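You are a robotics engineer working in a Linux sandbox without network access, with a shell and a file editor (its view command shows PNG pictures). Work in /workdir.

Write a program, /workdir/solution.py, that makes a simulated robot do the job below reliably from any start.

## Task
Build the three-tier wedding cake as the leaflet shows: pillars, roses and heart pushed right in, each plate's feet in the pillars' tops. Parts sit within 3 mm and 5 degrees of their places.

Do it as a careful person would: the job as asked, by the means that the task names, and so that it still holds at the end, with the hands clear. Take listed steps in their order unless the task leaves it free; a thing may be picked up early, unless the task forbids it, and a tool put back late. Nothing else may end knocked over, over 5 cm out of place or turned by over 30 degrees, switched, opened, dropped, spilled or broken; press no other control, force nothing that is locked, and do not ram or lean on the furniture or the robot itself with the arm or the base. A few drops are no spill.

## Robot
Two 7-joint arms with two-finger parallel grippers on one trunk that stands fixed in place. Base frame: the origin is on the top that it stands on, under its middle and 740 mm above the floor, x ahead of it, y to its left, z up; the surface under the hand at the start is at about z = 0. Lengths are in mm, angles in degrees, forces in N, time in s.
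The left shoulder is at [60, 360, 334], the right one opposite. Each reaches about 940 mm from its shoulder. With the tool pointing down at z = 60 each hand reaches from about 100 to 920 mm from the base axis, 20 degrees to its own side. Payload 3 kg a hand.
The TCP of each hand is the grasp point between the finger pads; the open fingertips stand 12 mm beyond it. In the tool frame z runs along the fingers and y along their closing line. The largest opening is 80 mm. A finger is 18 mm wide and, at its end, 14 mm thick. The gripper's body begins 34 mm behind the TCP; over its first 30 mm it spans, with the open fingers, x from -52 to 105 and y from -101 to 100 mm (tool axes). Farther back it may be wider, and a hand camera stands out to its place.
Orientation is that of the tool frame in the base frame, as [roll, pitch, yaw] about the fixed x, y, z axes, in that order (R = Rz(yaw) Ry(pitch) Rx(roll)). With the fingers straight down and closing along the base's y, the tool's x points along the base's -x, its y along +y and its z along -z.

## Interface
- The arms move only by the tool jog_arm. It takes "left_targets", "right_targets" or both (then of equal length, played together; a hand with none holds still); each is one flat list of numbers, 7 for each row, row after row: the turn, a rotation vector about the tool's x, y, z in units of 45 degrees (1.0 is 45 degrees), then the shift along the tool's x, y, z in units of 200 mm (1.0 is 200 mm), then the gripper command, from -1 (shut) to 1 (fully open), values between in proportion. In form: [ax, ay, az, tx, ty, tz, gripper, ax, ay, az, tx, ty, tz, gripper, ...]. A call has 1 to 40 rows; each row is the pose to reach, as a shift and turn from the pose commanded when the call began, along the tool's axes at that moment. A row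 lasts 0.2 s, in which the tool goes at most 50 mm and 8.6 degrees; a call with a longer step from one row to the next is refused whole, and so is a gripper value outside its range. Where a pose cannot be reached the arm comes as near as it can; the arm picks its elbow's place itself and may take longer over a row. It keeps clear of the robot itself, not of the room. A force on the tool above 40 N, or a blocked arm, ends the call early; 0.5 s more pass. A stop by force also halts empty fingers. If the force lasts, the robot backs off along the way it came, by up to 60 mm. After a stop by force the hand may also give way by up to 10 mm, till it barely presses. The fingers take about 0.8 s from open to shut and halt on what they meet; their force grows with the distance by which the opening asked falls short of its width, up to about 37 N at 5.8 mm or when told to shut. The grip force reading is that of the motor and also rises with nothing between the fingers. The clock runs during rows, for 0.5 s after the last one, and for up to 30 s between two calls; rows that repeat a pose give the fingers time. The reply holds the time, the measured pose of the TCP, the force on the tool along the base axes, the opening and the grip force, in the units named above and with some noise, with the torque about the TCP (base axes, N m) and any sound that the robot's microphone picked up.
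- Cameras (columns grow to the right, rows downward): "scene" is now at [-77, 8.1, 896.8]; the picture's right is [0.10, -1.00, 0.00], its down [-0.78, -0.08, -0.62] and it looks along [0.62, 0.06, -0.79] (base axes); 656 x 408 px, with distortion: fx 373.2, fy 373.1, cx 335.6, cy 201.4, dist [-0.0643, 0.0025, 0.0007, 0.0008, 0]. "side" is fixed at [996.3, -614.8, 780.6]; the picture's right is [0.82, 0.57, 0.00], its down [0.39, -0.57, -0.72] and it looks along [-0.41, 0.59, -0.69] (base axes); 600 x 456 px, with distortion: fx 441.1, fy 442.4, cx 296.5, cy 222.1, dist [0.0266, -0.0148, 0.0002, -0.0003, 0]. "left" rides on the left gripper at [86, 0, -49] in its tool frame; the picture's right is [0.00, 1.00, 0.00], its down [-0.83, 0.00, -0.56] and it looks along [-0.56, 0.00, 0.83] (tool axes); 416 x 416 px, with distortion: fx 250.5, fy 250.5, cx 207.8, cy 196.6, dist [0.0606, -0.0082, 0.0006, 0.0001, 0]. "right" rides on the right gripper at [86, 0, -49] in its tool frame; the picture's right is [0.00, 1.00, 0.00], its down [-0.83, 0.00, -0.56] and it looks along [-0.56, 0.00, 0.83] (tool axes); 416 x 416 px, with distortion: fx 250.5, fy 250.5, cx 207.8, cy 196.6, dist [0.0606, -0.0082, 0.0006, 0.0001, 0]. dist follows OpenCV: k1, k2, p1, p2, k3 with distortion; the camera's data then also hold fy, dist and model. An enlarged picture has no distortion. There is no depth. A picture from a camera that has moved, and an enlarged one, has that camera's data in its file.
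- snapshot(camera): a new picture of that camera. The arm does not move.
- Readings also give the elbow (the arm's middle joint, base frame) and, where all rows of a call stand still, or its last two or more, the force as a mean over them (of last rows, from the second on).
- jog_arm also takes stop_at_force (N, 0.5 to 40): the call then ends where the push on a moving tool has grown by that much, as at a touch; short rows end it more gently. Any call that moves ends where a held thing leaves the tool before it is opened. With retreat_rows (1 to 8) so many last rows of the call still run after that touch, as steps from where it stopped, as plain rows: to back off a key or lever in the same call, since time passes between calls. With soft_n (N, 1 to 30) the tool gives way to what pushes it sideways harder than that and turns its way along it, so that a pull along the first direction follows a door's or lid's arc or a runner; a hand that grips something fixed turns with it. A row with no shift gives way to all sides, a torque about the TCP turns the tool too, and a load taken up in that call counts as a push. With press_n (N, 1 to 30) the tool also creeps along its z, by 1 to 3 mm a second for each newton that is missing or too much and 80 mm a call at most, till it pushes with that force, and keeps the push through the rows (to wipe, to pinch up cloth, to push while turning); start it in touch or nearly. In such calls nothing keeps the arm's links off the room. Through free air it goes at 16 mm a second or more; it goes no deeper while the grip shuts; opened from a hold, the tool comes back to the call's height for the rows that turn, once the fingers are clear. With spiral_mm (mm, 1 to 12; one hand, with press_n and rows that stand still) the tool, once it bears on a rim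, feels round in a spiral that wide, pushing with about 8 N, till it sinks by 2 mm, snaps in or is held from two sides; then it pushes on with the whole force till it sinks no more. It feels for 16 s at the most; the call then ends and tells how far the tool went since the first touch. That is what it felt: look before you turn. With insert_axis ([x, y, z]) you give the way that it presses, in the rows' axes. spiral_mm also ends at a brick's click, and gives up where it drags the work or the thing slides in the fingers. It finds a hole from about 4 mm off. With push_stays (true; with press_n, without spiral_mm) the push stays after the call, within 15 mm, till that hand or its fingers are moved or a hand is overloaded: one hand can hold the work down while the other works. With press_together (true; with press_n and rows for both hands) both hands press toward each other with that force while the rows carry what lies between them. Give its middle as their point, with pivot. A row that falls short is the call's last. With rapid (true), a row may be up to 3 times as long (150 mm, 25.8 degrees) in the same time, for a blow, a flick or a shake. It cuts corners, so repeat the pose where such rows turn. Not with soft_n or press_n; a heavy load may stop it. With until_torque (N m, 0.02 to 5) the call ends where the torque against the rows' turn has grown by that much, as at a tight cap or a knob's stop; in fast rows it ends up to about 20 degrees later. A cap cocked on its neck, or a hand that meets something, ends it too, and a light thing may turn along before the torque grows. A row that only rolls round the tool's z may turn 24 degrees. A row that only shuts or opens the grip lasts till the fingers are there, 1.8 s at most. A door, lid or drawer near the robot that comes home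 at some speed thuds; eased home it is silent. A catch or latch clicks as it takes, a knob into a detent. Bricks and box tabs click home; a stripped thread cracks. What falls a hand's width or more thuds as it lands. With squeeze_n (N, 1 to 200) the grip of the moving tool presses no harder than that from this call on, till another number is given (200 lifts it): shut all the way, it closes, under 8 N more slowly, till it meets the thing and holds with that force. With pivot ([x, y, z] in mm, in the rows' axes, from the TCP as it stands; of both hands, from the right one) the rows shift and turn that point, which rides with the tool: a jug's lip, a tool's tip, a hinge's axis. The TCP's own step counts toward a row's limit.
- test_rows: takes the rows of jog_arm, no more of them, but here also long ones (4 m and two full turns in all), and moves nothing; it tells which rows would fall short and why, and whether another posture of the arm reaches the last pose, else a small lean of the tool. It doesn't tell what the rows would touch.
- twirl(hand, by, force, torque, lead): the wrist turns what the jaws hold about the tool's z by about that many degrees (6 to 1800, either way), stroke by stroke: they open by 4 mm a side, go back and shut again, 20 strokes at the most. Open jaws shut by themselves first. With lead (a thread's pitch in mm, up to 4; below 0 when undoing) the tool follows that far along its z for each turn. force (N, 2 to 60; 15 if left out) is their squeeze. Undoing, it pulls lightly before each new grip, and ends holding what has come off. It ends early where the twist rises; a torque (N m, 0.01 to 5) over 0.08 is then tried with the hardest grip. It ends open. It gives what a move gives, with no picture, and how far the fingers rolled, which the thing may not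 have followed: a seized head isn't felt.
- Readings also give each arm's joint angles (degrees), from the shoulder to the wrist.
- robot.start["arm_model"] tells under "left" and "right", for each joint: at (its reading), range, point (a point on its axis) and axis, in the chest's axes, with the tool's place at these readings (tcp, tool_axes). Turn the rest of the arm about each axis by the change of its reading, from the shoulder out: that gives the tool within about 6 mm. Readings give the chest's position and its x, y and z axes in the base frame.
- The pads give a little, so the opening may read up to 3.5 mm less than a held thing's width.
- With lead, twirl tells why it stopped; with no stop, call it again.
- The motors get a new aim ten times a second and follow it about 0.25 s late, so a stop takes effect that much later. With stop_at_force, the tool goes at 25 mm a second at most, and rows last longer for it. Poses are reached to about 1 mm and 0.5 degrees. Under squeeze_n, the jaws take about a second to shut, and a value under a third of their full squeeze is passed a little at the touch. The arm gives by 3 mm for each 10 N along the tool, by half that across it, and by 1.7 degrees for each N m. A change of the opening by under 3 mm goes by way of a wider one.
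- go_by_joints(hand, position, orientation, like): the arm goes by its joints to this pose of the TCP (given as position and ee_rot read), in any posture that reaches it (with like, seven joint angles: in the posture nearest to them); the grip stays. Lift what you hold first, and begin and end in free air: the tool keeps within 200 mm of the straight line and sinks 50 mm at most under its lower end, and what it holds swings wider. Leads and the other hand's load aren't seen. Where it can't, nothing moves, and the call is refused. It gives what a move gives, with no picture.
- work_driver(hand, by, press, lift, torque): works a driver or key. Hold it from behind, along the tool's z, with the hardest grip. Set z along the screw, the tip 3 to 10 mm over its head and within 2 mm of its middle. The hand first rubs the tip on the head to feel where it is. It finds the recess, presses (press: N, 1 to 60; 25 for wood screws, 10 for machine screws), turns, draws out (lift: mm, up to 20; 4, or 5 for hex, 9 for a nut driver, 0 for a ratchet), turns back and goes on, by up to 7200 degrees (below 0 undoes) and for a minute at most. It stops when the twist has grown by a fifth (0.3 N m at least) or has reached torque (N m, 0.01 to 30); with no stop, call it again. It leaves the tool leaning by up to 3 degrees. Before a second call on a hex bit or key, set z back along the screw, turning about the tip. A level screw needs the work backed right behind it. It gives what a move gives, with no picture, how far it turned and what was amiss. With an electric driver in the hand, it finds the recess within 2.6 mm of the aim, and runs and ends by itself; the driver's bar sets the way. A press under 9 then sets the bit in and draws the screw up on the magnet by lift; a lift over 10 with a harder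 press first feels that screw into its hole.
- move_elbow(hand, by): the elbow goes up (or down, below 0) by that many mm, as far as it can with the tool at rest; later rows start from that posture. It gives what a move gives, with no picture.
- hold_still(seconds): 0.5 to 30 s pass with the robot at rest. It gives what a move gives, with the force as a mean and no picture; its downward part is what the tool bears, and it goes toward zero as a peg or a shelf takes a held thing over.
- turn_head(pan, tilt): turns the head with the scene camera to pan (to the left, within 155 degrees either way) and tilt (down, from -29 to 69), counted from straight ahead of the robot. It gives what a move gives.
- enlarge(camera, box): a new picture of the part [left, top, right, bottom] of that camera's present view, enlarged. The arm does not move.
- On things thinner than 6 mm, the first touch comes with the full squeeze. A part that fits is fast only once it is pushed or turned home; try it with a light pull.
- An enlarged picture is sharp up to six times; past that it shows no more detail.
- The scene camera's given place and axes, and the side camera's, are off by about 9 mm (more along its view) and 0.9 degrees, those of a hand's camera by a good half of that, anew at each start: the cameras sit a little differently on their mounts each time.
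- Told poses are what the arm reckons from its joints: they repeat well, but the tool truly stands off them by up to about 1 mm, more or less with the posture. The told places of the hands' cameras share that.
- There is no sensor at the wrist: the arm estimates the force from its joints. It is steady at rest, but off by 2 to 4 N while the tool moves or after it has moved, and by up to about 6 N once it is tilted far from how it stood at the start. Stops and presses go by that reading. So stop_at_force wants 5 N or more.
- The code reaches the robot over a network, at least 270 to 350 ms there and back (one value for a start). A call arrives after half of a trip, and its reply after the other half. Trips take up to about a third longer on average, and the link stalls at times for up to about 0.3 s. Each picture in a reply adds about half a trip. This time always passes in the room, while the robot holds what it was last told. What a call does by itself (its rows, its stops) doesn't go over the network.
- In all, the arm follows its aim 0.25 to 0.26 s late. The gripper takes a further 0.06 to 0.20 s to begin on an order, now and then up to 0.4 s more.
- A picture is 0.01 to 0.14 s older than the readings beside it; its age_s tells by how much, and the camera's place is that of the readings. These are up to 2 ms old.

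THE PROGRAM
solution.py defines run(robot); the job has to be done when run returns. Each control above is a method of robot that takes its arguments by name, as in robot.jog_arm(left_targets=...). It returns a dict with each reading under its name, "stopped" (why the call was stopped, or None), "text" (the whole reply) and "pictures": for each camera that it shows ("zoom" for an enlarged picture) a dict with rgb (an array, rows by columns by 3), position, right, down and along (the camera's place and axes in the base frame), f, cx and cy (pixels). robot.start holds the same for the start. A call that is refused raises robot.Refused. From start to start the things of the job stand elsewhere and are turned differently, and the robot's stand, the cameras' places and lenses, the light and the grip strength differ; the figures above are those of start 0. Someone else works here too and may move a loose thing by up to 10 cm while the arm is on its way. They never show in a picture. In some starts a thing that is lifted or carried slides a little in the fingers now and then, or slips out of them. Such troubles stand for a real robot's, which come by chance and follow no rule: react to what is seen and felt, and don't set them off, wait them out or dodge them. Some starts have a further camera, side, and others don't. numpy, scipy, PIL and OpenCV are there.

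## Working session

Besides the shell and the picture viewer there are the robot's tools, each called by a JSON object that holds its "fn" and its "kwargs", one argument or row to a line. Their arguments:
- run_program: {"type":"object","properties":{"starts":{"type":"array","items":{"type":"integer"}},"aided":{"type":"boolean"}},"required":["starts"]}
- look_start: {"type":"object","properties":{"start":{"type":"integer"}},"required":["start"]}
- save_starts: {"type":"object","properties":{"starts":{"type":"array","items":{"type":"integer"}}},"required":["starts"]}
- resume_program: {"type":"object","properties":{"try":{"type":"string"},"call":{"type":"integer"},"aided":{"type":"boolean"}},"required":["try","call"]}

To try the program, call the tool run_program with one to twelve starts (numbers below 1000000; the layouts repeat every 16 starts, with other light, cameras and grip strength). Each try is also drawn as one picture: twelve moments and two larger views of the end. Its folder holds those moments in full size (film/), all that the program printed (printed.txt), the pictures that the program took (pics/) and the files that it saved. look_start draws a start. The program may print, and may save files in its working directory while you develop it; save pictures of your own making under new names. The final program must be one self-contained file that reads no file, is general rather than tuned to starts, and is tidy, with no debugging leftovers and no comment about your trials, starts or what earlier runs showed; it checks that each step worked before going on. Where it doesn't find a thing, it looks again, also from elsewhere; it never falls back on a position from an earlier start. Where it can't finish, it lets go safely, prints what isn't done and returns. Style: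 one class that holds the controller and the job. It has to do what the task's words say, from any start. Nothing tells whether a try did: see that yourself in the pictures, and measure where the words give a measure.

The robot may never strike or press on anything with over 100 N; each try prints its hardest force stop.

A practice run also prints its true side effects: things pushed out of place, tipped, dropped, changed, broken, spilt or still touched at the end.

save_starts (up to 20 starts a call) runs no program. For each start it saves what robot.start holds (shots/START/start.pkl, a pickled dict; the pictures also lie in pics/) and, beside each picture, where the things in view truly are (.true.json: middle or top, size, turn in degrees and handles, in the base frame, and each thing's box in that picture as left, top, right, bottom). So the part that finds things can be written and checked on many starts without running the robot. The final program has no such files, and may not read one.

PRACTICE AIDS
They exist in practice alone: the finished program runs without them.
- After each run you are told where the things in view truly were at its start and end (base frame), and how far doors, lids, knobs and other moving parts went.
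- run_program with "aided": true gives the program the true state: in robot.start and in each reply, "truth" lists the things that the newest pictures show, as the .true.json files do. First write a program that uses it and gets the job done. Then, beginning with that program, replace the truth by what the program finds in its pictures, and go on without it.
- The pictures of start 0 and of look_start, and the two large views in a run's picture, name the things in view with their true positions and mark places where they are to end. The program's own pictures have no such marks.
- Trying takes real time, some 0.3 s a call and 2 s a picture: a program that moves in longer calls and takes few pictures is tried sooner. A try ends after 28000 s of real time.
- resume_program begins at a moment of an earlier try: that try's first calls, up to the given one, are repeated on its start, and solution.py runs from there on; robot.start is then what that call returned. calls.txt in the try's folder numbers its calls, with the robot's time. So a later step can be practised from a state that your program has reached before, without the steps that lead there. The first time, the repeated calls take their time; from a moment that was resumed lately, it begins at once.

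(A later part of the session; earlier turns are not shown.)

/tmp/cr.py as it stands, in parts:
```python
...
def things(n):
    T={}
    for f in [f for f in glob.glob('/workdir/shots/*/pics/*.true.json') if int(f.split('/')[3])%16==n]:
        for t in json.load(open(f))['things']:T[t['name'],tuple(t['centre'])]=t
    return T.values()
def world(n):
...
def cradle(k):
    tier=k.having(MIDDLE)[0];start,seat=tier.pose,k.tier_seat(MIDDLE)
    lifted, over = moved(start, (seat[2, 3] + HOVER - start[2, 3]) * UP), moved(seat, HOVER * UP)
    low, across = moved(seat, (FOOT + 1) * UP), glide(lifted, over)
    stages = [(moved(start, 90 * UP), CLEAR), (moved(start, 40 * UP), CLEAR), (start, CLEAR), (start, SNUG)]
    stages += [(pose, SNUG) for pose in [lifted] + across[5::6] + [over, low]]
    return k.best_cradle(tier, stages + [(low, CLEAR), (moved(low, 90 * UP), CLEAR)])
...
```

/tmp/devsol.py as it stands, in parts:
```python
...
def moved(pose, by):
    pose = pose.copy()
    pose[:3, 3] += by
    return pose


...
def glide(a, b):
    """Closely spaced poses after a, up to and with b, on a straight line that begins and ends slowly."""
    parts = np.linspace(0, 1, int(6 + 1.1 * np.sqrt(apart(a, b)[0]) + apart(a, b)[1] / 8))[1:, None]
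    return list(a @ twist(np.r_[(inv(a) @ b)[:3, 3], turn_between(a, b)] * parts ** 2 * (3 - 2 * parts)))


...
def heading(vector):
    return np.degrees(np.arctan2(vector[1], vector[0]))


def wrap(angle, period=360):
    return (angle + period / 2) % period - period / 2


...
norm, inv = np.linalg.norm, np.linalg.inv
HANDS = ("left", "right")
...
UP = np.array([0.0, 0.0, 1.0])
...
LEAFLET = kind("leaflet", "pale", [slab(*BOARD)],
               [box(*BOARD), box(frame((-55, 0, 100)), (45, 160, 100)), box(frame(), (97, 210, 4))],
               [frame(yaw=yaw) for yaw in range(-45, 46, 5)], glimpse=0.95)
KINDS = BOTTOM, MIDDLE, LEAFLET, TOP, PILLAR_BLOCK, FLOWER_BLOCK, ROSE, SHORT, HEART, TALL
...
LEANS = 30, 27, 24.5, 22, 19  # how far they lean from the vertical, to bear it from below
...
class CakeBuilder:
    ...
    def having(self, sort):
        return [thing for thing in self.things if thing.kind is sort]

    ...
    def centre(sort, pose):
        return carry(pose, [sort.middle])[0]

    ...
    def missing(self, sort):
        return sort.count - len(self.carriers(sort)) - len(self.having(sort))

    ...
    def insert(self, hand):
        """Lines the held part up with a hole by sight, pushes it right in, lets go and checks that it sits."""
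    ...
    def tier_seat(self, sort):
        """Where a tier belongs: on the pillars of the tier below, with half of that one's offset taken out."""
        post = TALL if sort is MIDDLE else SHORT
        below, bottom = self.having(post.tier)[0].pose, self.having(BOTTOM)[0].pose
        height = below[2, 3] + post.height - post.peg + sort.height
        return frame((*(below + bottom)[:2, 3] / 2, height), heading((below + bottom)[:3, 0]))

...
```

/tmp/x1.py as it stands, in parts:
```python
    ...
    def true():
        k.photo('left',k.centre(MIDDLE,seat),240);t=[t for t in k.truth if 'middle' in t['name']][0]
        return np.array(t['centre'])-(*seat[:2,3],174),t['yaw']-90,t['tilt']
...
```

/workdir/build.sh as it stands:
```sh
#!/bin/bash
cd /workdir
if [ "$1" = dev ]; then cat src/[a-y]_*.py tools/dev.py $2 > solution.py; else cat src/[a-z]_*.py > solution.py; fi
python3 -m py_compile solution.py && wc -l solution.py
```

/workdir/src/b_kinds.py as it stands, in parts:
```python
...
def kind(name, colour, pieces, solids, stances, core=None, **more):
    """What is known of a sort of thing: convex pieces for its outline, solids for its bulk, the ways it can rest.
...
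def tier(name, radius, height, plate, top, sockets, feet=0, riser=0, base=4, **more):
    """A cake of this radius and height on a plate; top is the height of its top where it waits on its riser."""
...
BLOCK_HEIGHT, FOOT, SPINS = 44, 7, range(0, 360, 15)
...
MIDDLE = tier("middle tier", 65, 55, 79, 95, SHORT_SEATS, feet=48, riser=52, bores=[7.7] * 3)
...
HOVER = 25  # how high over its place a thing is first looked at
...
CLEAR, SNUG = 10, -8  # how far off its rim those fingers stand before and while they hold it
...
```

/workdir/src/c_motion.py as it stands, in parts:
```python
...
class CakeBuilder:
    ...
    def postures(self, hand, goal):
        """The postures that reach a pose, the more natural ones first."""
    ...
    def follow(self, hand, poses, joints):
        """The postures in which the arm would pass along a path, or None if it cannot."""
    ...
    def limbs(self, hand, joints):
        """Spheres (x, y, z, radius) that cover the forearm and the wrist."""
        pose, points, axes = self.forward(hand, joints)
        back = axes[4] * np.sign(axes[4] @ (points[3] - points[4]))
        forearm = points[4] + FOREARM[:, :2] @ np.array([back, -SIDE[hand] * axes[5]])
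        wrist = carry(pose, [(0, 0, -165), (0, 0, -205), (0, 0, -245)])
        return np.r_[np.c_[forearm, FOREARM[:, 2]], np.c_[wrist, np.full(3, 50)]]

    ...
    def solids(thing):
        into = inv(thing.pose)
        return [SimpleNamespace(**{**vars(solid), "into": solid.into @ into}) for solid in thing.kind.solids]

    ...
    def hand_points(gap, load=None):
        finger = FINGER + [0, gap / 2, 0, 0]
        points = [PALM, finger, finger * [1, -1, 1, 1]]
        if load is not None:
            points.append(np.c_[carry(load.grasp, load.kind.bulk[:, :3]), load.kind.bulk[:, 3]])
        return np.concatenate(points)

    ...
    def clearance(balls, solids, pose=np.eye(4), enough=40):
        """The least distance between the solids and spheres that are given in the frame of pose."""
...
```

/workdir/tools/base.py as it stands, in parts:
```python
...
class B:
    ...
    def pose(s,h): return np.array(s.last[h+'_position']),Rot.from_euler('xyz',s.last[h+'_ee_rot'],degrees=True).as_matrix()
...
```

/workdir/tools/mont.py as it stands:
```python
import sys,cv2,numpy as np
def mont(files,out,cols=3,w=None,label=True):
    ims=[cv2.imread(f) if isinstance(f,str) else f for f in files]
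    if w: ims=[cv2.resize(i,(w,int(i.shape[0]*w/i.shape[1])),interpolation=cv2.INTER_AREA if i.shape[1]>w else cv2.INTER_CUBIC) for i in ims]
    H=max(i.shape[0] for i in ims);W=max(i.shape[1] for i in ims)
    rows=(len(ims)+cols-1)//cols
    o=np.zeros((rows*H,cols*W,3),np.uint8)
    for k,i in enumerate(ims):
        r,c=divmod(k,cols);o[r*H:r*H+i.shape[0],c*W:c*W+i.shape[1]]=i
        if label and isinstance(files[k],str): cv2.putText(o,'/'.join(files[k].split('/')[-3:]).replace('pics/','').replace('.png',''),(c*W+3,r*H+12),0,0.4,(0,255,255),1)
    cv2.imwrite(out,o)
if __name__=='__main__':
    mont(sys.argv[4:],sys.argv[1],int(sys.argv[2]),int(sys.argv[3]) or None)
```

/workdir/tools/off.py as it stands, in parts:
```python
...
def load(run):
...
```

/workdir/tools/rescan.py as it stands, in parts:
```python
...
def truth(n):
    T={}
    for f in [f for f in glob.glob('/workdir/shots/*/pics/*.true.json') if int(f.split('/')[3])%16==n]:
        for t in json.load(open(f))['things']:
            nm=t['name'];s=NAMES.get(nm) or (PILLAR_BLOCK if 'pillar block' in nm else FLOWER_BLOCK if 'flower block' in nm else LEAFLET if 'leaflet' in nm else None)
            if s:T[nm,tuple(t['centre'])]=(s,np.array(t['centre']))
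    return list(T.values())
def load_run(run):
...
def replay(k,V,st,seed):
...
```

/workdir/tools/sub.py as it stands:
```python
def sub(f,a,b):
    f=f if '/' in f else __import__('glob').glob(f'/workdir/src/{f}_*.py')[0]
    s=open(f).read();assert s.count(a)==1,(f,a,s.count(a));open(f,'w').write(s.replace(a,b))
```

```bash
cd /workdir && cat > /tmp/cr2.py <<'E'
from cr import *
n=int(sys.argv[1]);k=world(n);tier=k.having(MIDDLE)[0];start,seat=tier.pose,k.tier_seat(MIDDLE)
lifted, over = moved(start, (seat[2, 3] + HOVER - start[2, 3]) * UP), moved(seat, HOVER * UP)
low, across = moved(seat, (FOOT + 1) * UP), glide(lifted, over)
stages = [(moved(start, 90 * UP), CLEAR), (moved(start, 40 * UP), CLEAR), (start, CLEAR), (start, SNUG)]
stages += [(pose, SNUG) for pose in [lifted] + across[5::6] + [over, low]]+[(low, CLEAR), (moved(low, 90 * UP), CLEAR)]
y=heading(start[:3,0]);pts=k.hand_points(60)
for lean in 30,27,24.5:
  for b in range(0,360,6):
    a=wrap(b+y)
    if not 50<a<100:continue
    row=[]
    for hand,side in zip(HANDS,(b,b+180)):
        h=SimpleNamespace(side=side,lean=lean,depth=1,spin=0);path=[k.cradle(p,h,o) for p,o in stages]
        room=min((min(k.clearance(pts,k.solids(t),p) for p in path),t.kind.name) for t in k.things if t is not tier)
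        arm=[]
        for q in k.postures(hand,path[0]):
            w=k.follow(hand,path,q)
            if w:arm.append(min((round(min(k.clearance(k.limbs(hand,j),k.solids(t)) for j in w)),t.kind.name[:6]) for t in k.things if t is not tier))
        row.append('%s hand %.0f %s arm %s'%(hand,*room,arm))
    print(lean,int(a),*row,flush=True)
E
cd /tmp && python3 cr2.py 2; cat /workdir/runs/054_start500002/printed.txt
```

```text
30 53 left hand 11 tall pillar arm [(40, 'bottom'), (40, 'bottom'), (40, 'bottom')] right hand 14 tall pillar arm [(-20, 'leafle'), (-43, 'leafle'), (-20, 'leafle')]
30 59 left hand 15 tall pillar arm [(40, 'bottom'), (40, 'bottom'), (40, 'bottom')] right hand 18 tall pillar arm [(-21, 'leafle'), (-43, 'leafle'), (-20, 'leafle')]
30 65 left hand 19 tall pillar arm [(40, 'bottom'), (40, 'bottom'), (40, 'bottom')] right hand 11 bottom tier arm [(-17, 'leafle'), (-41, 'leafle'), (3, 'leafle')]
30 71 left hand 15 tall pillar arm [(40, 'bottom'), (40, 'bottom'), (40, 'bottom')] right hand 1 bottom tier arm [(-9, 'leafle'), (-28, 'leafle'), (20, 'leafle')]
30 78 left hand 11 tall pillar arm [(40, 'bottom'), (40, 'bottom'), (40, 'bottom')] right hand -5 rose arm [(3, 'leafle'), (-14, 'leafle'), (27, 'leafle')]
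30 84 left hand 7 tall pillar arm [(40, 'bottom'), (40, 'bottom'), (40, 'bottom')] right hand -6 rose arm [(19, 'leafle'), (5, 'leafle'), (36, 'leafle')]
30 90 left hand 6 tall pillar arm [(40, 'bottom'), (40, 'bottom'), (40, 'bottom')] right hand -3 rose arm [(36, 'leafle'), (25, 'leafle'), (40, 'bottom')]
30 96 left hand 6 tall pillar arm [(40, 'bottom'), (40, 'bottom'), (40, 'bottom')] right hand -18 bottom tier arm [(28, 'rose'), (28, 'rose'), (28, 'rose')]
27 53 left hand 11 tall pillar arm [(40, 'bottom'), (40, 'bottom'), (40, 'bottom')] right hand 15 tall pillar arm [(-10, 'leafle'), (-45, 'leafle'), (-8, 'leafle')]
27 59 left hand 15 tall pillar arm [(40, 'bottom'), (40, 'bottom'), (40, 'bottom')] right hand 19 tall pillar arm [(-11, 'leafle'), (-39, 'leafle'), (-4, 'leafle')]
27 65 left hand 19 tall pillar arm [(40, 'bottom'), (40, 'bottom'), (40, 'bottom')] right hand 12 bottom tier arm [(-7, 'leafle'), (-39, 'leafle'), (6, 'leafle')]
27 71 left hand 15 tall pillar arm [(40, 'bottom'), (40, 'bottom'), (40, 'bottom')] right hand 2 bottom tier arm [(1, 'leafle'), (-31, 'leafle'), (16, 'leafle')]
27 78 left hand 11 tall pillar arm [(40, 'bottom'), (40, 'bottom'), (40, 'bottom')] right hand -3 rose arm [(12, 'leafle'), (-14, 'leafle'), (26, 'leafle')]
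27 84 left hand 8 tall pillar arm [(40, 'bottom'), (40, 'bottom'), (40, 'bottom')] right hand -2 bottom tier arm [(26, 'leafle'), (5, 'leafle'), (37, 'leafle')]
27 90 left hand 6 tall pillar arm [(40, 'bottom'), (40, 'bottom'), (40, 'bottom')] right hand 2 rose arm [(40, 'bottom'), (24, 'leafle'), (40, 'bottom')]
27 96 left hand 6 tall pillar arm [(40, 'bottom'), (40, 'bottom'), (40, 'bottom')] right hand -18 bottom tier arm [(34, 'rose'), (34, 'rose'), (34, 'rose')]
24.5 53 left hand 11 tall pillar arm [(40, 'bottom'), (40, 'bottom'), (40, 'bottom')] right hand 15 tall pillar arm [(-1, 'leafle'), (-39, 'leafle'), (1, 'leafle')]
24.5 59 left hand 15 tall pillar arm [(40, 'bottom'), (40, 'bottom'), (40, 'bottom')] right hand 19 tall pillar arm [(-2, 'leafle'), (-41, 'leafle'), (3, 'leafle')]
24.5 65 left hand 19 tall pillar arm [(40, 'bottom'), (40, 'bottom'), (40, 'bottom')] right hand 13 bottom tier arm [(2, 'leafle'), (-40, 'leafle'), (9, 'leafle')]
24.5 71 left hand 15 tall pillar arm [(40, 'bottom'), (40, 'bottom'), (40, 'bottom')] right hand 4 bottom tier arm [(9, 'leafle'), (-27, 'leafle'), (17, 'leafle')]
24.5 78 left hand 11 tall pillar arm [(40, 'bottom'), (40, 'bottom'), (40, 'bottom')] right hand -1 rose arm [(20, 'leafle'), (-11, 'leafle'), (27, 'leafle')]
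24.5 84 left hand 8 tall pillar arm [(40, 'bottom'), (40, 'bottom'), (40, 'bottom')] right hand 0 bottom tier arm [(33, 'leafle'), (7, 'leafle'), (40, 'bottom')]
24.5 90 left hand 7 tall pillar arm [(40, 'bottom'), (40, 'bottom'), (40, 'bottom')] right hand 4 bottom tier arm [(40, 'bottom'), (25, 'leafle'), (40, 'bottom')]
24.5 96 left hand 7 tall pillar arm [(40, 'bottom'), (40, 'bottom'), (40, 'bottom')] right hand -17 bottom tier arm [(38, 'rose'), (38, 'rose'), (38, 'rose')]
The cake is built.
```

```bash
cd /workdir && python3 - <<'E'
import sys;sys.path.insert(0,'tools')
from sub import sub
sub('h','hold.cost = (LEANS[0] - lean) ** 2 + spin / 5','hold.cost = 2 * (LEANS[0] - lean) ** 2 + spin / 5')
E
./build.sh dev && cp solution.py /tmp/devsol.py && ./build.sh && export OMP_NUM_THREADS=1 OPENBLAS_NUM_THREADS=1 SOL=/tmp/devsol.py && (python3 tools/fake2.py 2 5 > /tmp/fa.txt 2>&1 & python3 tools/fake2.py 14 > /tmp/fb.txt 2>&1; wait); cat /tmp/fa.txt /tmp/fb.txt; for n in 2 5 14; do echo $n $(grep -h CRADLE /tmp/f$n/trace.txt); done
cat > /tmp/lfs.py <<'E'
from rescan import *
for run in sys.argv[1:]:
    k,V,st=load_run(run);n=int(run.split('start')[1])%16;T=truth(n)
    for f in [f for f in glob.glob('/workdir/shots/*/pics/*.true.json') if int(f.split('/')[3])%16==n]:
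        for t in json.load(open(f))['things']:
            if 'leaflet' in t['name']:tr=t
    replay(k,V,st,0);wrong=[]
    for th in k.things[1:]:
        c=th.pose[:3,3] if th.kind.colour=='wood' else k.centre(th.kind,th.pose)
        d=min([norm((c-p)[:2]) for s,p in T if s is th.kind] or [0])
        if d>(60 if th.kind is LEAFLET else 8 if th.kind.colour=='wood' else 22):wrong.append('WRONG %s d%.0f'%(th.kind.name,d))
    lf=k.having(LEAFLET)
    print(run,len(st),[((l.pose[:2,3]-tr['centre'][:2]).round(1).tolist(),round(heading(l.pose[:3,0])-tr['yaw']+90,1)) for l in lf],wrong,['%s-%d'%(s.name,k.missing(s)) for s in KINDS if k.missing(s)],flush=True)
E
head -5 tools/off.py
```

```text
1894 solution.py
1822 solution.py
2 unknown ['flower block'] The cake is built.
  sim 525 s, real 70 s, calls 193
5 unknown ['pillar block'] The cake is built.
  sim 485 s, real 54 s, calls 179
14 unknown ['flower block'] The cake is built.
  sim 582 s, real 63 s, calls 208
2 248/58 #164 CRADLE [(30, 0, 71, 12), (30, 0, -108, 1)]
5 200/37 #144 CRADLE [(27, 180, 29, 3), (27, 0, -151, 8)]
14 277/52 #181 CRADLE [(27, 180, 30, 11), (27, 0, -150, 11)]
"""offline access to logged views"""
import sys,pickle,glob,numpy as np,cv2,time
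from types import SimpleNamespace
sys.path.insert(0,'/workdir/tools')
from mont import mont
```

```bash
cd /workdir && sed -n 5,12p tools/off.py; export OMP_NUM_THREADS=1 OPENBLAS_NUM_THREADS=1 PYTHONPATH=$PYTHONPATH:tools; (python3 /tmp/lfs.py 054_start500000 048_start300001 054_start500002 053_start400003 054_start500004 053_start400005 048_start300006 053_start400007 048_start300003 034_start8001 > /tmp/a.txt 2>&1 & python3 /tmp/lfs.py 054_start500008 053_start400009 047_start200010 053_start400011 053_start400012 054_start400013 047_start200014 054_start400015 048_start300005 043_start176014 >/tmp/b.txt 2>&1; wait); cat /tmp/a.txt /tmp/b.txt
```

```text
from mont import mont
np.set_printoptions(suppress=True,linewidth=200,precision=2)
src=''.join(open(f).read() for f in sorted(glob.glob('/workdir/src/[a-y]_*.py')))
exec(src)
CakeBuilder.note=lambda s,*a:None
def load(run):
    L=pickle.load(open(f'/workdir/runs/{run}/log.pkl','rb'));n=int(run.split('start')[1])%16
    k=CakeBuilder(SimpleNamespace(start=pickle.load(open(f'/workdir/shots/{n}/start.pkl','rb'))))
054_start500000 2 [([-4.1, -0.0], np.float64(0.3))] [] []
048_start300001 3 [([0.0, 0.7], np.float64(0.2))] [] []
054_start500002 2 [([-0.7, -0.4], np.float64(0.2))] [] []
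053_start400003 3 [([-0.6, 2.8], np.float64(-0.3))] [] []
054_start500004 2 [([-1.3, 0.3], np.float64(0.6))] [] []
053_start400005 2 [([-1.0, -3.2], np.float64(0.1))] [] []
048_start300006 3 [([-1.4, 0.2], np.float64(-0.3))] [] []
053_start400007 2 [([-2.0, 2.3], np.float64(-0.0))] [] []
048_start300003 3 [([-0.9, -0.1], np.float64(-0.1))] [] []
034_start8001 3 [([0.5, -1.2], np.float64(1.0))] ['WRONG flower block d10'] ['middle tier-1']
054_start500008 2 [([-1.0, 0.4], np.float64(-0.6))] [] []
053_start400009 3 [([-0.9, -2.1], np.float64(-0.3))] [] []
047_start200010 3 [([0.1, 1.4], np.float64(-0.6))] [] []
053_start400011 3 [([-3.2, -0.6], np.float64(0.2))] [] []
053_start400012 2 [([-0.5, 3.0], np.float64(-0.6))] [] []
054_start400013 2 [([-1.2, 0.1], np.float64(0.0))] [] []
047_start200014 3 [([-0.0, -0.6], np.float64(-0.2))] [] ['tall pillar-1']
054_start400015 3 [([-0.7, 1.7], np.float64(-0.2))] [] []
048_start300005 3 [([-0.1, -0.5], np.float64(-0.4))] [] []
043_start176014 3 [([-1.3, -1.2], np.float64(-0.1))] [] ['tall pillar-1']
```

```bash
cd /workdir && ./build.sh && cp solution.py keep/final_v6.py && rm -rf keep/src_v6 && cp -r src keep/src_v6 && diff keep/final_v5.py solution.py; awk 'length>120' solution.py | wc -l
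```

```text
1822 solution.py
261,262c261,263
< BOARD = frame((30, 0, 133), 0, -26.5), (1.5, 210, 148.5)
< LEAFLET = kind("leaflet", "pale", [slab(*BOARD)], [box(*BOARD), box(frame((-55, 0, 100)), (45, 160, 100))],
---
> BOARD = frame((21, 0, 133), 0, -30), (1.5, 210, 152)
> LEAFLET = kind("leaflet", "pale", [slab(*BOARD)],
>                [box(*BOARD), box(frame((-55, 0, 100)), (45, 160, 100)), box(frame(), (97, 210, 4))],
543c544
<         least = [min(room(q) - 3, 0) for _, q in ends]
---
>         least = [min(room(q) - 3, 8) for _, q in ends]
548c549
<                     way = self.follow(hand, [pose, moved(pose, rise * UP)], q)
---
>                     way = self.follow(hand, [pose] + line(pose, moved(pose, rise * UP), 25), q)
1602c1603
<                     hold.cost = (LEANS[0] - lean) ** 2 + spin / 5 + strain + 100 * bumps
---
>                     hold.cost = 2 * (LEANS[0] - lean) ** 2 + spin / 5 + strain + 100 * bumps
0
```

{"fn": "run_program", "kwargs": {
  "starts": [600009,600015,600002,600008,600014,600005]
}}

```text
start 600009: the program ran to its end; ended at 699 s after 353 calls; force stops 0; side effects: none; picture: runs/056_start600009/film.png
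truly, at the start (base frame, mm): middle cake tier middle [456.0, 402.0, 62.0], turned 83.0 degrees; top cake tier middle [542.0, -102.0, 57.0], turned 93.0 degrees; heart topper middle [772.0, 517.0, 60.0], turned 73.0 degrees; tall white pillar middle [668.0, -250.0, 56.0], turned 93.0 degrees; short gold pillar middle [728.0, -247.0, 53.0], turned 93.0 degrees; sugar rose middle [716.0, 334.0, 47.0], turned 73.0 degrees; tall white pillar middle [664.0, -187.0, 56.0], turned 93.0 degrees; short gold pillar middle [724.0, -184.0, 53.0], turned 93.0 degrees; sugar rose middle [735.0, 395.0, 47.0], turned 73.0 degrees; tall white pillar middle [661.0, -124.0, 56.0], turned 93.0 degrees; short gold pillar middle [721.0, -121.0, 53.0], turned 93.0 degrees; sugar rose middle [754.0, 456.0, 47.0], turned 73.0 degrees; bottom cake tier middle [615.0, 150.0, 44.0], turned 90.0 degrees; pillar block middle [694.0, -185.0, 22.0], turned 93.0 degrees; narrow wooden riser middle [542.0, -102.0, 18.0], turned 93.0 degrees; wedding cake leaflet middle [353.0, -82.0, 133.0], turned 96.0 degrees
truly, at the end (base frame, mm): middle cake tier middle [614.0, 150.0, 174.0], turned 89.0 degrees; top cake tier middle [614.0, 150.0, 273.0], turned 89.0 degrees; heart topper middle [615.0, 150.0, 317.0], turned 90.0 degrees; tall white pillar middle [639.0, 191.0, 100.0], turned 123.0 degrees; short gold pillar middle [631.0, 178.0, 216.0], turned 124.0 degrees; sugar rose middle [694.0, 151.0, 91.0], turned 73.0 degrees; tall white pillar middle [638.0, 109.0, 100.0], turned 107.0 degrees; short gold pillar middle [583.0, 151.0, 216.0], turned 76.0 degrees; sugar rose middle [575.0, 81.0, 91.0], turned 43.0 degrees; tall white pillar middle [567.0, 151.0, 100.0], turned 108.0 degrees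; short gold pillar middle [630.0, 123.0, 216.0], turned 108.0 degrees; sugar rose middle [575.0, 218.0, 91.0], turned 44.0 degrees; wide wooden riser middle [456.0, 402.0, 18.0], turned 83.0 degrees
The cake is built.

start 600015: the program ran to its end; ended at 725 s after 367 calls; force stops 0; side effects: none; picture: runs/056_start600015/film.png
truly, at the start (base frame, mm): middle cake tier middle [591.0, 292.0, 62.0], turned 93.0 degrees; top cake tier middle [545.0, -185.0, 57.0], turned 76.0 degrees; heart topper middle [794.0, 409.0, 60.0], turned 93.0 degrees; tall white pillar middle [706.0, -306.0, 56.0], turned 106.0 degrees; short gold pillar middle [750.0, -407.0, 13.0], turned -6.0 degrees; sugar rose middle [803.0, 217.0, 47.0], turned 93.0 degrees; tall white pillar middle [689.0, -245.0, 56.0], turned 106.0 degrees; short gold pillar middle [747.0, -229.0, 53.0], turned 106.0 degrees; sugar rose middle [800.0, 281.0, 47.0], turned 93.0 degrees; tall white pillar middle [672.0, -185.0, 56.0], turned 106.0 degrees; short gold pillar middle [729.0, -168.0, 53.0], turned 106.0 degrees; sugar rose middle [797.0, 345.0, 47.0], turned 93.0 degrees; narrow wooden riser middle [545.0, -185.0, 18.0], turned 76.0 degrees; pillar block middle [718.0, -237.0, 22.0], turned 106.0 degrees; wedding cake leaflet middle [312.0, -283.0, 133.0], turned 78.0 degrees; wide wooden riser middle [591.0, 292.0, 18.0], turned 93.0 degrees
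truly, at the end (base frame, mm): middle cake tier middle [614.0, 50.0, 174.0], turned 91.0 degrees; top cake tier middle [614.0, 50.0, 273.0], turned 91.0 degrees; heart topper middle [614.0, 50.0, 317.0], turned 89.0 degrees; tall white pillar middle [567.0, 50.0, 100.0], turned 136.0 degrees; short gold pillar middle [583.0, 49.0, 216.0], turned 151.0 degrees; sugar rose middle [575.0, -19.0, 91.0], turned 63.0 degrees; tall white pillar middle [638.0, 92.0, 100.0], turned 136.0 degrees; short gold pillar middle [630.0, 78.0, 216.0], turned 122.0 degrees; sugar rose middle [576.0, 118.0, 91.0], turned 78.0 degrees; tall white pillar middle [639.0, 8.0, 100.0], turned 120.0 degrees; short gold pillar middle [630.0, 23.0, 216.0], turned 123.0 degrees; sugar rose middle [694.0, 50.0, 91.0], turned 78.0 degrees; wedding cake leaflet middle [312.0, -283.0, 133.0], turned 78.0 degrees
The cake is built.

start 600002: the program ran to its end; ended at 790 s after 385 calls; force stops 0; side effects: none; picture: runs/056_start600002/film.png
truly, at the start (base frame, mm): middle cake tier middle [496.0, 309.0, 62.0], turned 96.0 degrees; top cake tier middle [524.0, -167.0, 57.0], turned 97.0 degrees; heart topper middle [739.0, 470.0, 60.0], turned 102.0 degrees; tall white pillar middle [750.0, -355.0, 13.0], turned 62.0 degrees; short gold pillar middle [721.0, -273.0, 53.0], turned 69.0 degrees; sugar rose middle [779.0, 282.0, 47.0], turned 102.0 degrees; tall white pillar middle [687.0, -193.0, 56.0], turned 69.0 degrees; short gold pillar middle [743.0, -214.0, 53.0], turned 69.0 degrees; sugar rose middle [766.0, 345.0, 47.0], turned 102.0 degrees; tall white pillar middle [709.0, -134.0, 56.0], turned 69.0 degrees; short gold pillar middle [765.0,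 -155.0, 53.0], turned 69.0 degrees; sugar rose middle [753.0, 408.0, 47.0], turned 102.0 degrees; bottom cake tier middle [615.0, 50.0, 44.0], turned 90.0 degrees; wide wooden riser middle [496.0, 309.0, 18.0], turned 96.0 degrees; wedding cake leaflet middle [340.0, -152.0, 133.0], turned 92.0 degrees; narrow wooden riser middle [524.0, -167.0, 18.0], turned 97.0 degrees
truly, at the end (base frame, mm): middle cake tier middle [615.0, 50.0, 174.0], turned 91.0 degrees; top cake tier middle [615.0, 50.0, 273.0], turned 91.0 degrees; heart topper middle [615.0, 50.0, 317.0], turned 90.0 degrees; tall white pillar middle [567.0, 49.0, 100.0], turned 123.0 degrees; short gold pillar middle [631.0, 78.0, 216.0], turned 102.0 degrees; sugar rose middle [694.0, 50.0, 91.0], turned 87.0 degrees; tall white pillar middle [639.0, 92.0, 100.0], turned 98.0 degrees; short gold pillar middle [584.0, 49.0, 216.0], turned 70.0 degrees; sugar rose middle [576.0, 118.0, 91.0], turned 72.0 degrees; tall white pillar middle [639.0, 8.0, 100.0], turned 84.0 degrees; short gold pillar middle [631.0, 23.0, 216.0], turned 86.0 degrees; sugar rose middle [576.0, -19.0, 91.0], turned 57.0 degrees
The cake is built.

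start 600008: the program ran to its end; ended at 867 s after 422 calls; force stops 0; side effects: none; picture: runs/056_start600008/film.png
truly, at the start (base frame, mm): middle cake tier middle [496.0, 347.0, 62.0], turned 116.0 degrees; top cake tier middle [513.0, -114.0, 57.0], turned 81.0 degrees; heart topper middle [731.0, 495.0, 60.0], turned 87.0 degrees; tall white pillar middle [671.0, -212.0, 56.0], turned 76.0 degrees; short gold pillar middle [736.0, -294.0, 37.0], turned 122.0 degrees; sugar rose middle [722.0, 303.0, 47.0], turned 87.0 degrees; tall white pillar middle [686.0, -151.0, 56.0], turned 76.0 degrees; short gold pillar middle [744.0, -166.0, 53.0], turned 76.0 degrees; sugar rose middle [725.0, 367.0, 47.0], turned 87.0 degrees; tall white pillar middle [702.0, -90.0, 56.0], turned 76.0 degrees; short gold pillar middle [734.0, 23.0, 13.0], turned 161.0 degrees; sugar rose middle [728.0, 431.0, 47.0], turned 87.0 degrees; narrow wooden riser middle [513.0, -114.0, 18.0], turned 81.0 degrees; wedding cake leaflet middle [287.0, -122.0, 133.0], turned 89.0 degrees; wide wooden riser middle [496.0, 347.0, 18.0], turned 116.0 degrees; bottom cake tier middle [615.0, 100.0, 44.0], turned 90.0 degrees
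truly, at the end (base frame, mm): middle cake tier middle [615.0, 100.0, 174.0], turned 89.0 degrees; top cake tier middle [615.0, 100.0, 273.0], turned 90.0 degrees; heart topper middle [615.0, 100.0, 317.0], turned 90.0 degrees; tall white pillar middle [640.0, 141.0, 100.0], turned 106.0 degrees; short gold pillar middle [630.0, 72.0, 216.0], turned 151.0 degrees; sugar rose middle [576.0, 168.0, 91.0], turned 72.0 degrees; tall white pillar middle [567.0, 100.0, 100.0], turned 90.0 degrees; short gold pillar middle [631.0, 127.0, 216.0], turned 89.0 degrees; sugar rose middle [576.0, 31.0, 91.0], turned 57.0 degrees; tall white pillar middle [639.0, 58.0, 100.0], turned 91.0 degrees; short gold pillar middle [584.0, 100.0, 216.0], turned -56.0 degrees; sugar rose middle [694.0, 100.0, 91.0], turned 57.0 degrees
Setback: there is no room to take the short pillar this way
The cake is built.

start 600014: the program ran to its end; ended at 904 s after 438 calls; force stops 0; side effects: none; picture: runs/056_start600014/film.png
truly, at the start (base frame, mm): middle cake tier middle [551.0, 288.0, 62.0], turned 108.0 degrees; top cake tier middle [559.0, -233.0, 57.0], turned 93.0 degrees; heart topper middle [709.0, 430.0, 60.0], turned 99.0 degrees; tall white pillar middle [741.0, -316.0, 56.0], turned 123.0 degrees; short gold pillar middle [747.0, -372.0, 13.0], turned -25.0 degrees; sugar rose middle [739.0, 240.0, 47.0], turned 99.0 degrees; tall white pillar middle [705.0, -220.0, 56.0], turned 110.0 degrees; short gold pillar middle [761.0, -199.0, 53.0], turned 110.0 degrees; sugar rose middle [729.0, 304.0, 47.0], turned 99.0 degrees; tall white pillar middle [580.0, -130.0, 13.0], turned -138.0 degrees; short gold pillar middle [677.0, -78.0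, 18.0], turned -164.0 degrees; sugar rose middle [719.0, 367.0, 47.0], turned 99.0 degrees; wide wooden riser middle [551.0, 288.0, 18.0], turned 108.0 degrees; bottom cake tier middle [615.0, 50.0, 44.0], turned 90.0 degrees; flower block middle [724.0, 335.0, 22.0], turned 99.0 degrees; wedding cake leaflet middle [331.0, -134.0, 133.0], turned 104.0 degrees
truly, at the end (base frame, mm): middle cake tier middle [615.0, 51.0, 174.0], turned 89.0 degrees; top cake tier middle [615.0, 50.0, 273.0], turned 89.0 degrees; heart topper middle [615.0, 50.0, 317.0], turned 90.0 degrees; tall white pillar middle [639.0, 8.0, 100.0], turned 164.0 degrees; short gold pillar middle [583.0, 51.0, 216.0], turned 159.0 degrees; sugar rose middle [575.0, -19.0, 91.0], turned 69.0 degrees; tall white pillar middle [639.0, 92.0, 100.0], turned 139.0 degrees; short gold pillar middle [632.0, 77.0, 216.0], turned 122.0 degrees; sugar rose middle [575.0, 118.0, 91.0], turned 84.0 degrees; tall white pillar middle [567.0, 50.0, 100.0], turned 41.0 degrees; short gold pillar middle [631.0, 23.0, 216.0], turned 127.0 degrees; sugar rose middle [694.0, 50.0, 91.0], turned 84.0 degrees
Setback: there is no room to take the short pillar this way
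Setback: there is no room to take the short pillar this way
The cake is built.

start 600005: the program ran to its end; ended at 713 s after 350 calls; force stops 0; side effects: none; picture: runs/056_start600005/film.png
truly, at the start (base frame, mm): middle cake tier middle [566.0, 319.0, 62.0], turned 83.0 degrees; top cake tier middle [588.0, -172.0, 57.0], turned 82.0 degrees; heart topper middle [705.0, 456.0, 60.0], turned 99.0 degrees; tall white pillar middle [721.0, -282.0, 56.0], turned 95.0 degrees; short gold pillar middle [781.0, -276.0, 53.0], turned 95.0 degrees; sugar rose middle [734.0, 266.0, 47.0], turned 99.0 degrees; tall white pillar middle [715.0, -219.0, 56.0], turned 95.0 degrees; short gold pillar middle [775.0, -213.0, 53.0], turned 95.0 degrees; sugar rose middle [724.0, 329.0, 47.0], turned 99.0 degrees; tall white pillar middle [709.0, -156.0, 56.0], turned 95.0 degrees; short gold pillar middle [769.0, -151.0, 53.0], turned 95.0 degrees; sugar rose middle [715.0, 392.0, 47.0], turned 99.0 degrees; bottom cake tier middle [615.0, 50.0, 44.0], turned 90.0 degrees; wide wooden riser middle [566.0, 319.0, 18.0], turned 83.0 degrees; wedding cake leaflet middle [328.0, -146.0, 133.0], turned 93.0 degrees; narrow wooden riser middle [588.0, -172.0, 18.0], turned 82.0 degrees
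truly, at the end (base frame, mm): middle cake tier middle [615.0, 50.0, 174.0], turned 91.0 degrees; top cake tier middle [615.0, 50.0, 273.0], turned 91.0 degrees; heart topper middle [615.0, 50.0, 317.0], turned 89.0 degrees; tall white pillar middle [638.0, 92.0, 100.0], turned 125.0 degrees; short gold pillar middle [630.0, 78.0, 216.0], turned 127.0 degrees; sugar rose middle [575.0, -18.0, 91.0], turned 61.0 degrees; tall white pillar middle [639.0, 9.0, 100.0], turned 125.0 degrees; short gold pillar middle [583.0, 49.0, 216.0], turned 82.0 degrees; sugar rose middle [576.0, 118.0, 91.0], turned 68.0 degrees; tall white pillar middle [567.0, 50.0, 100.0], turned 124.0 degrees; short gold pillar middle [631.0, 23.0, 216.0], turned 112.0 degrees; sugar rose middle [694.0, 50.0, 91.0], turned 83.0 degrees
The cake is built.
```

View /workdir/runs/056_start600009/film.png

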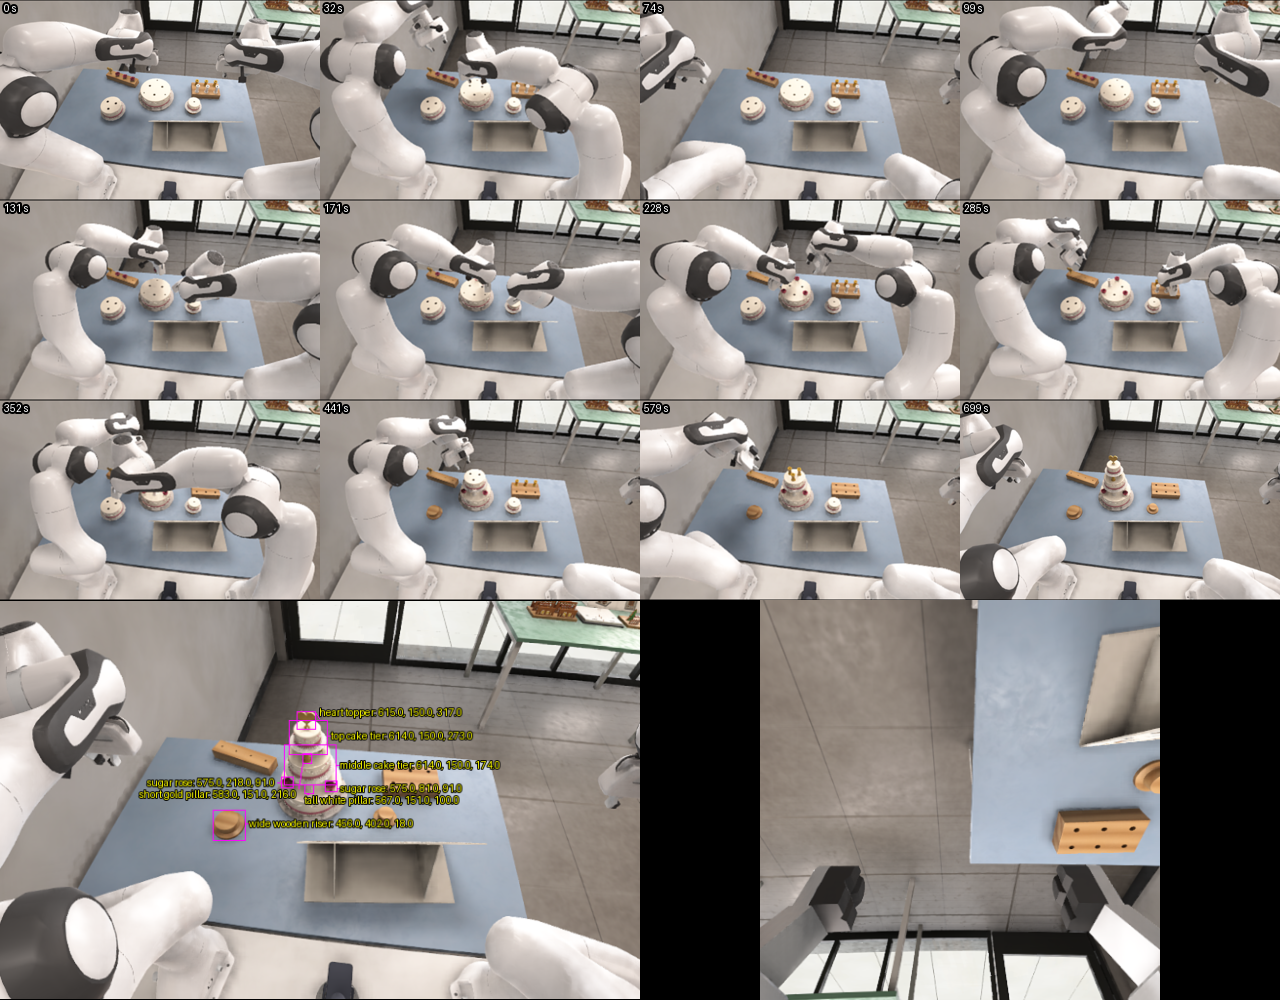

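```bash
cd /workdir; cmp solution.py keep/final_v6.py
```

```text
(no output)
```

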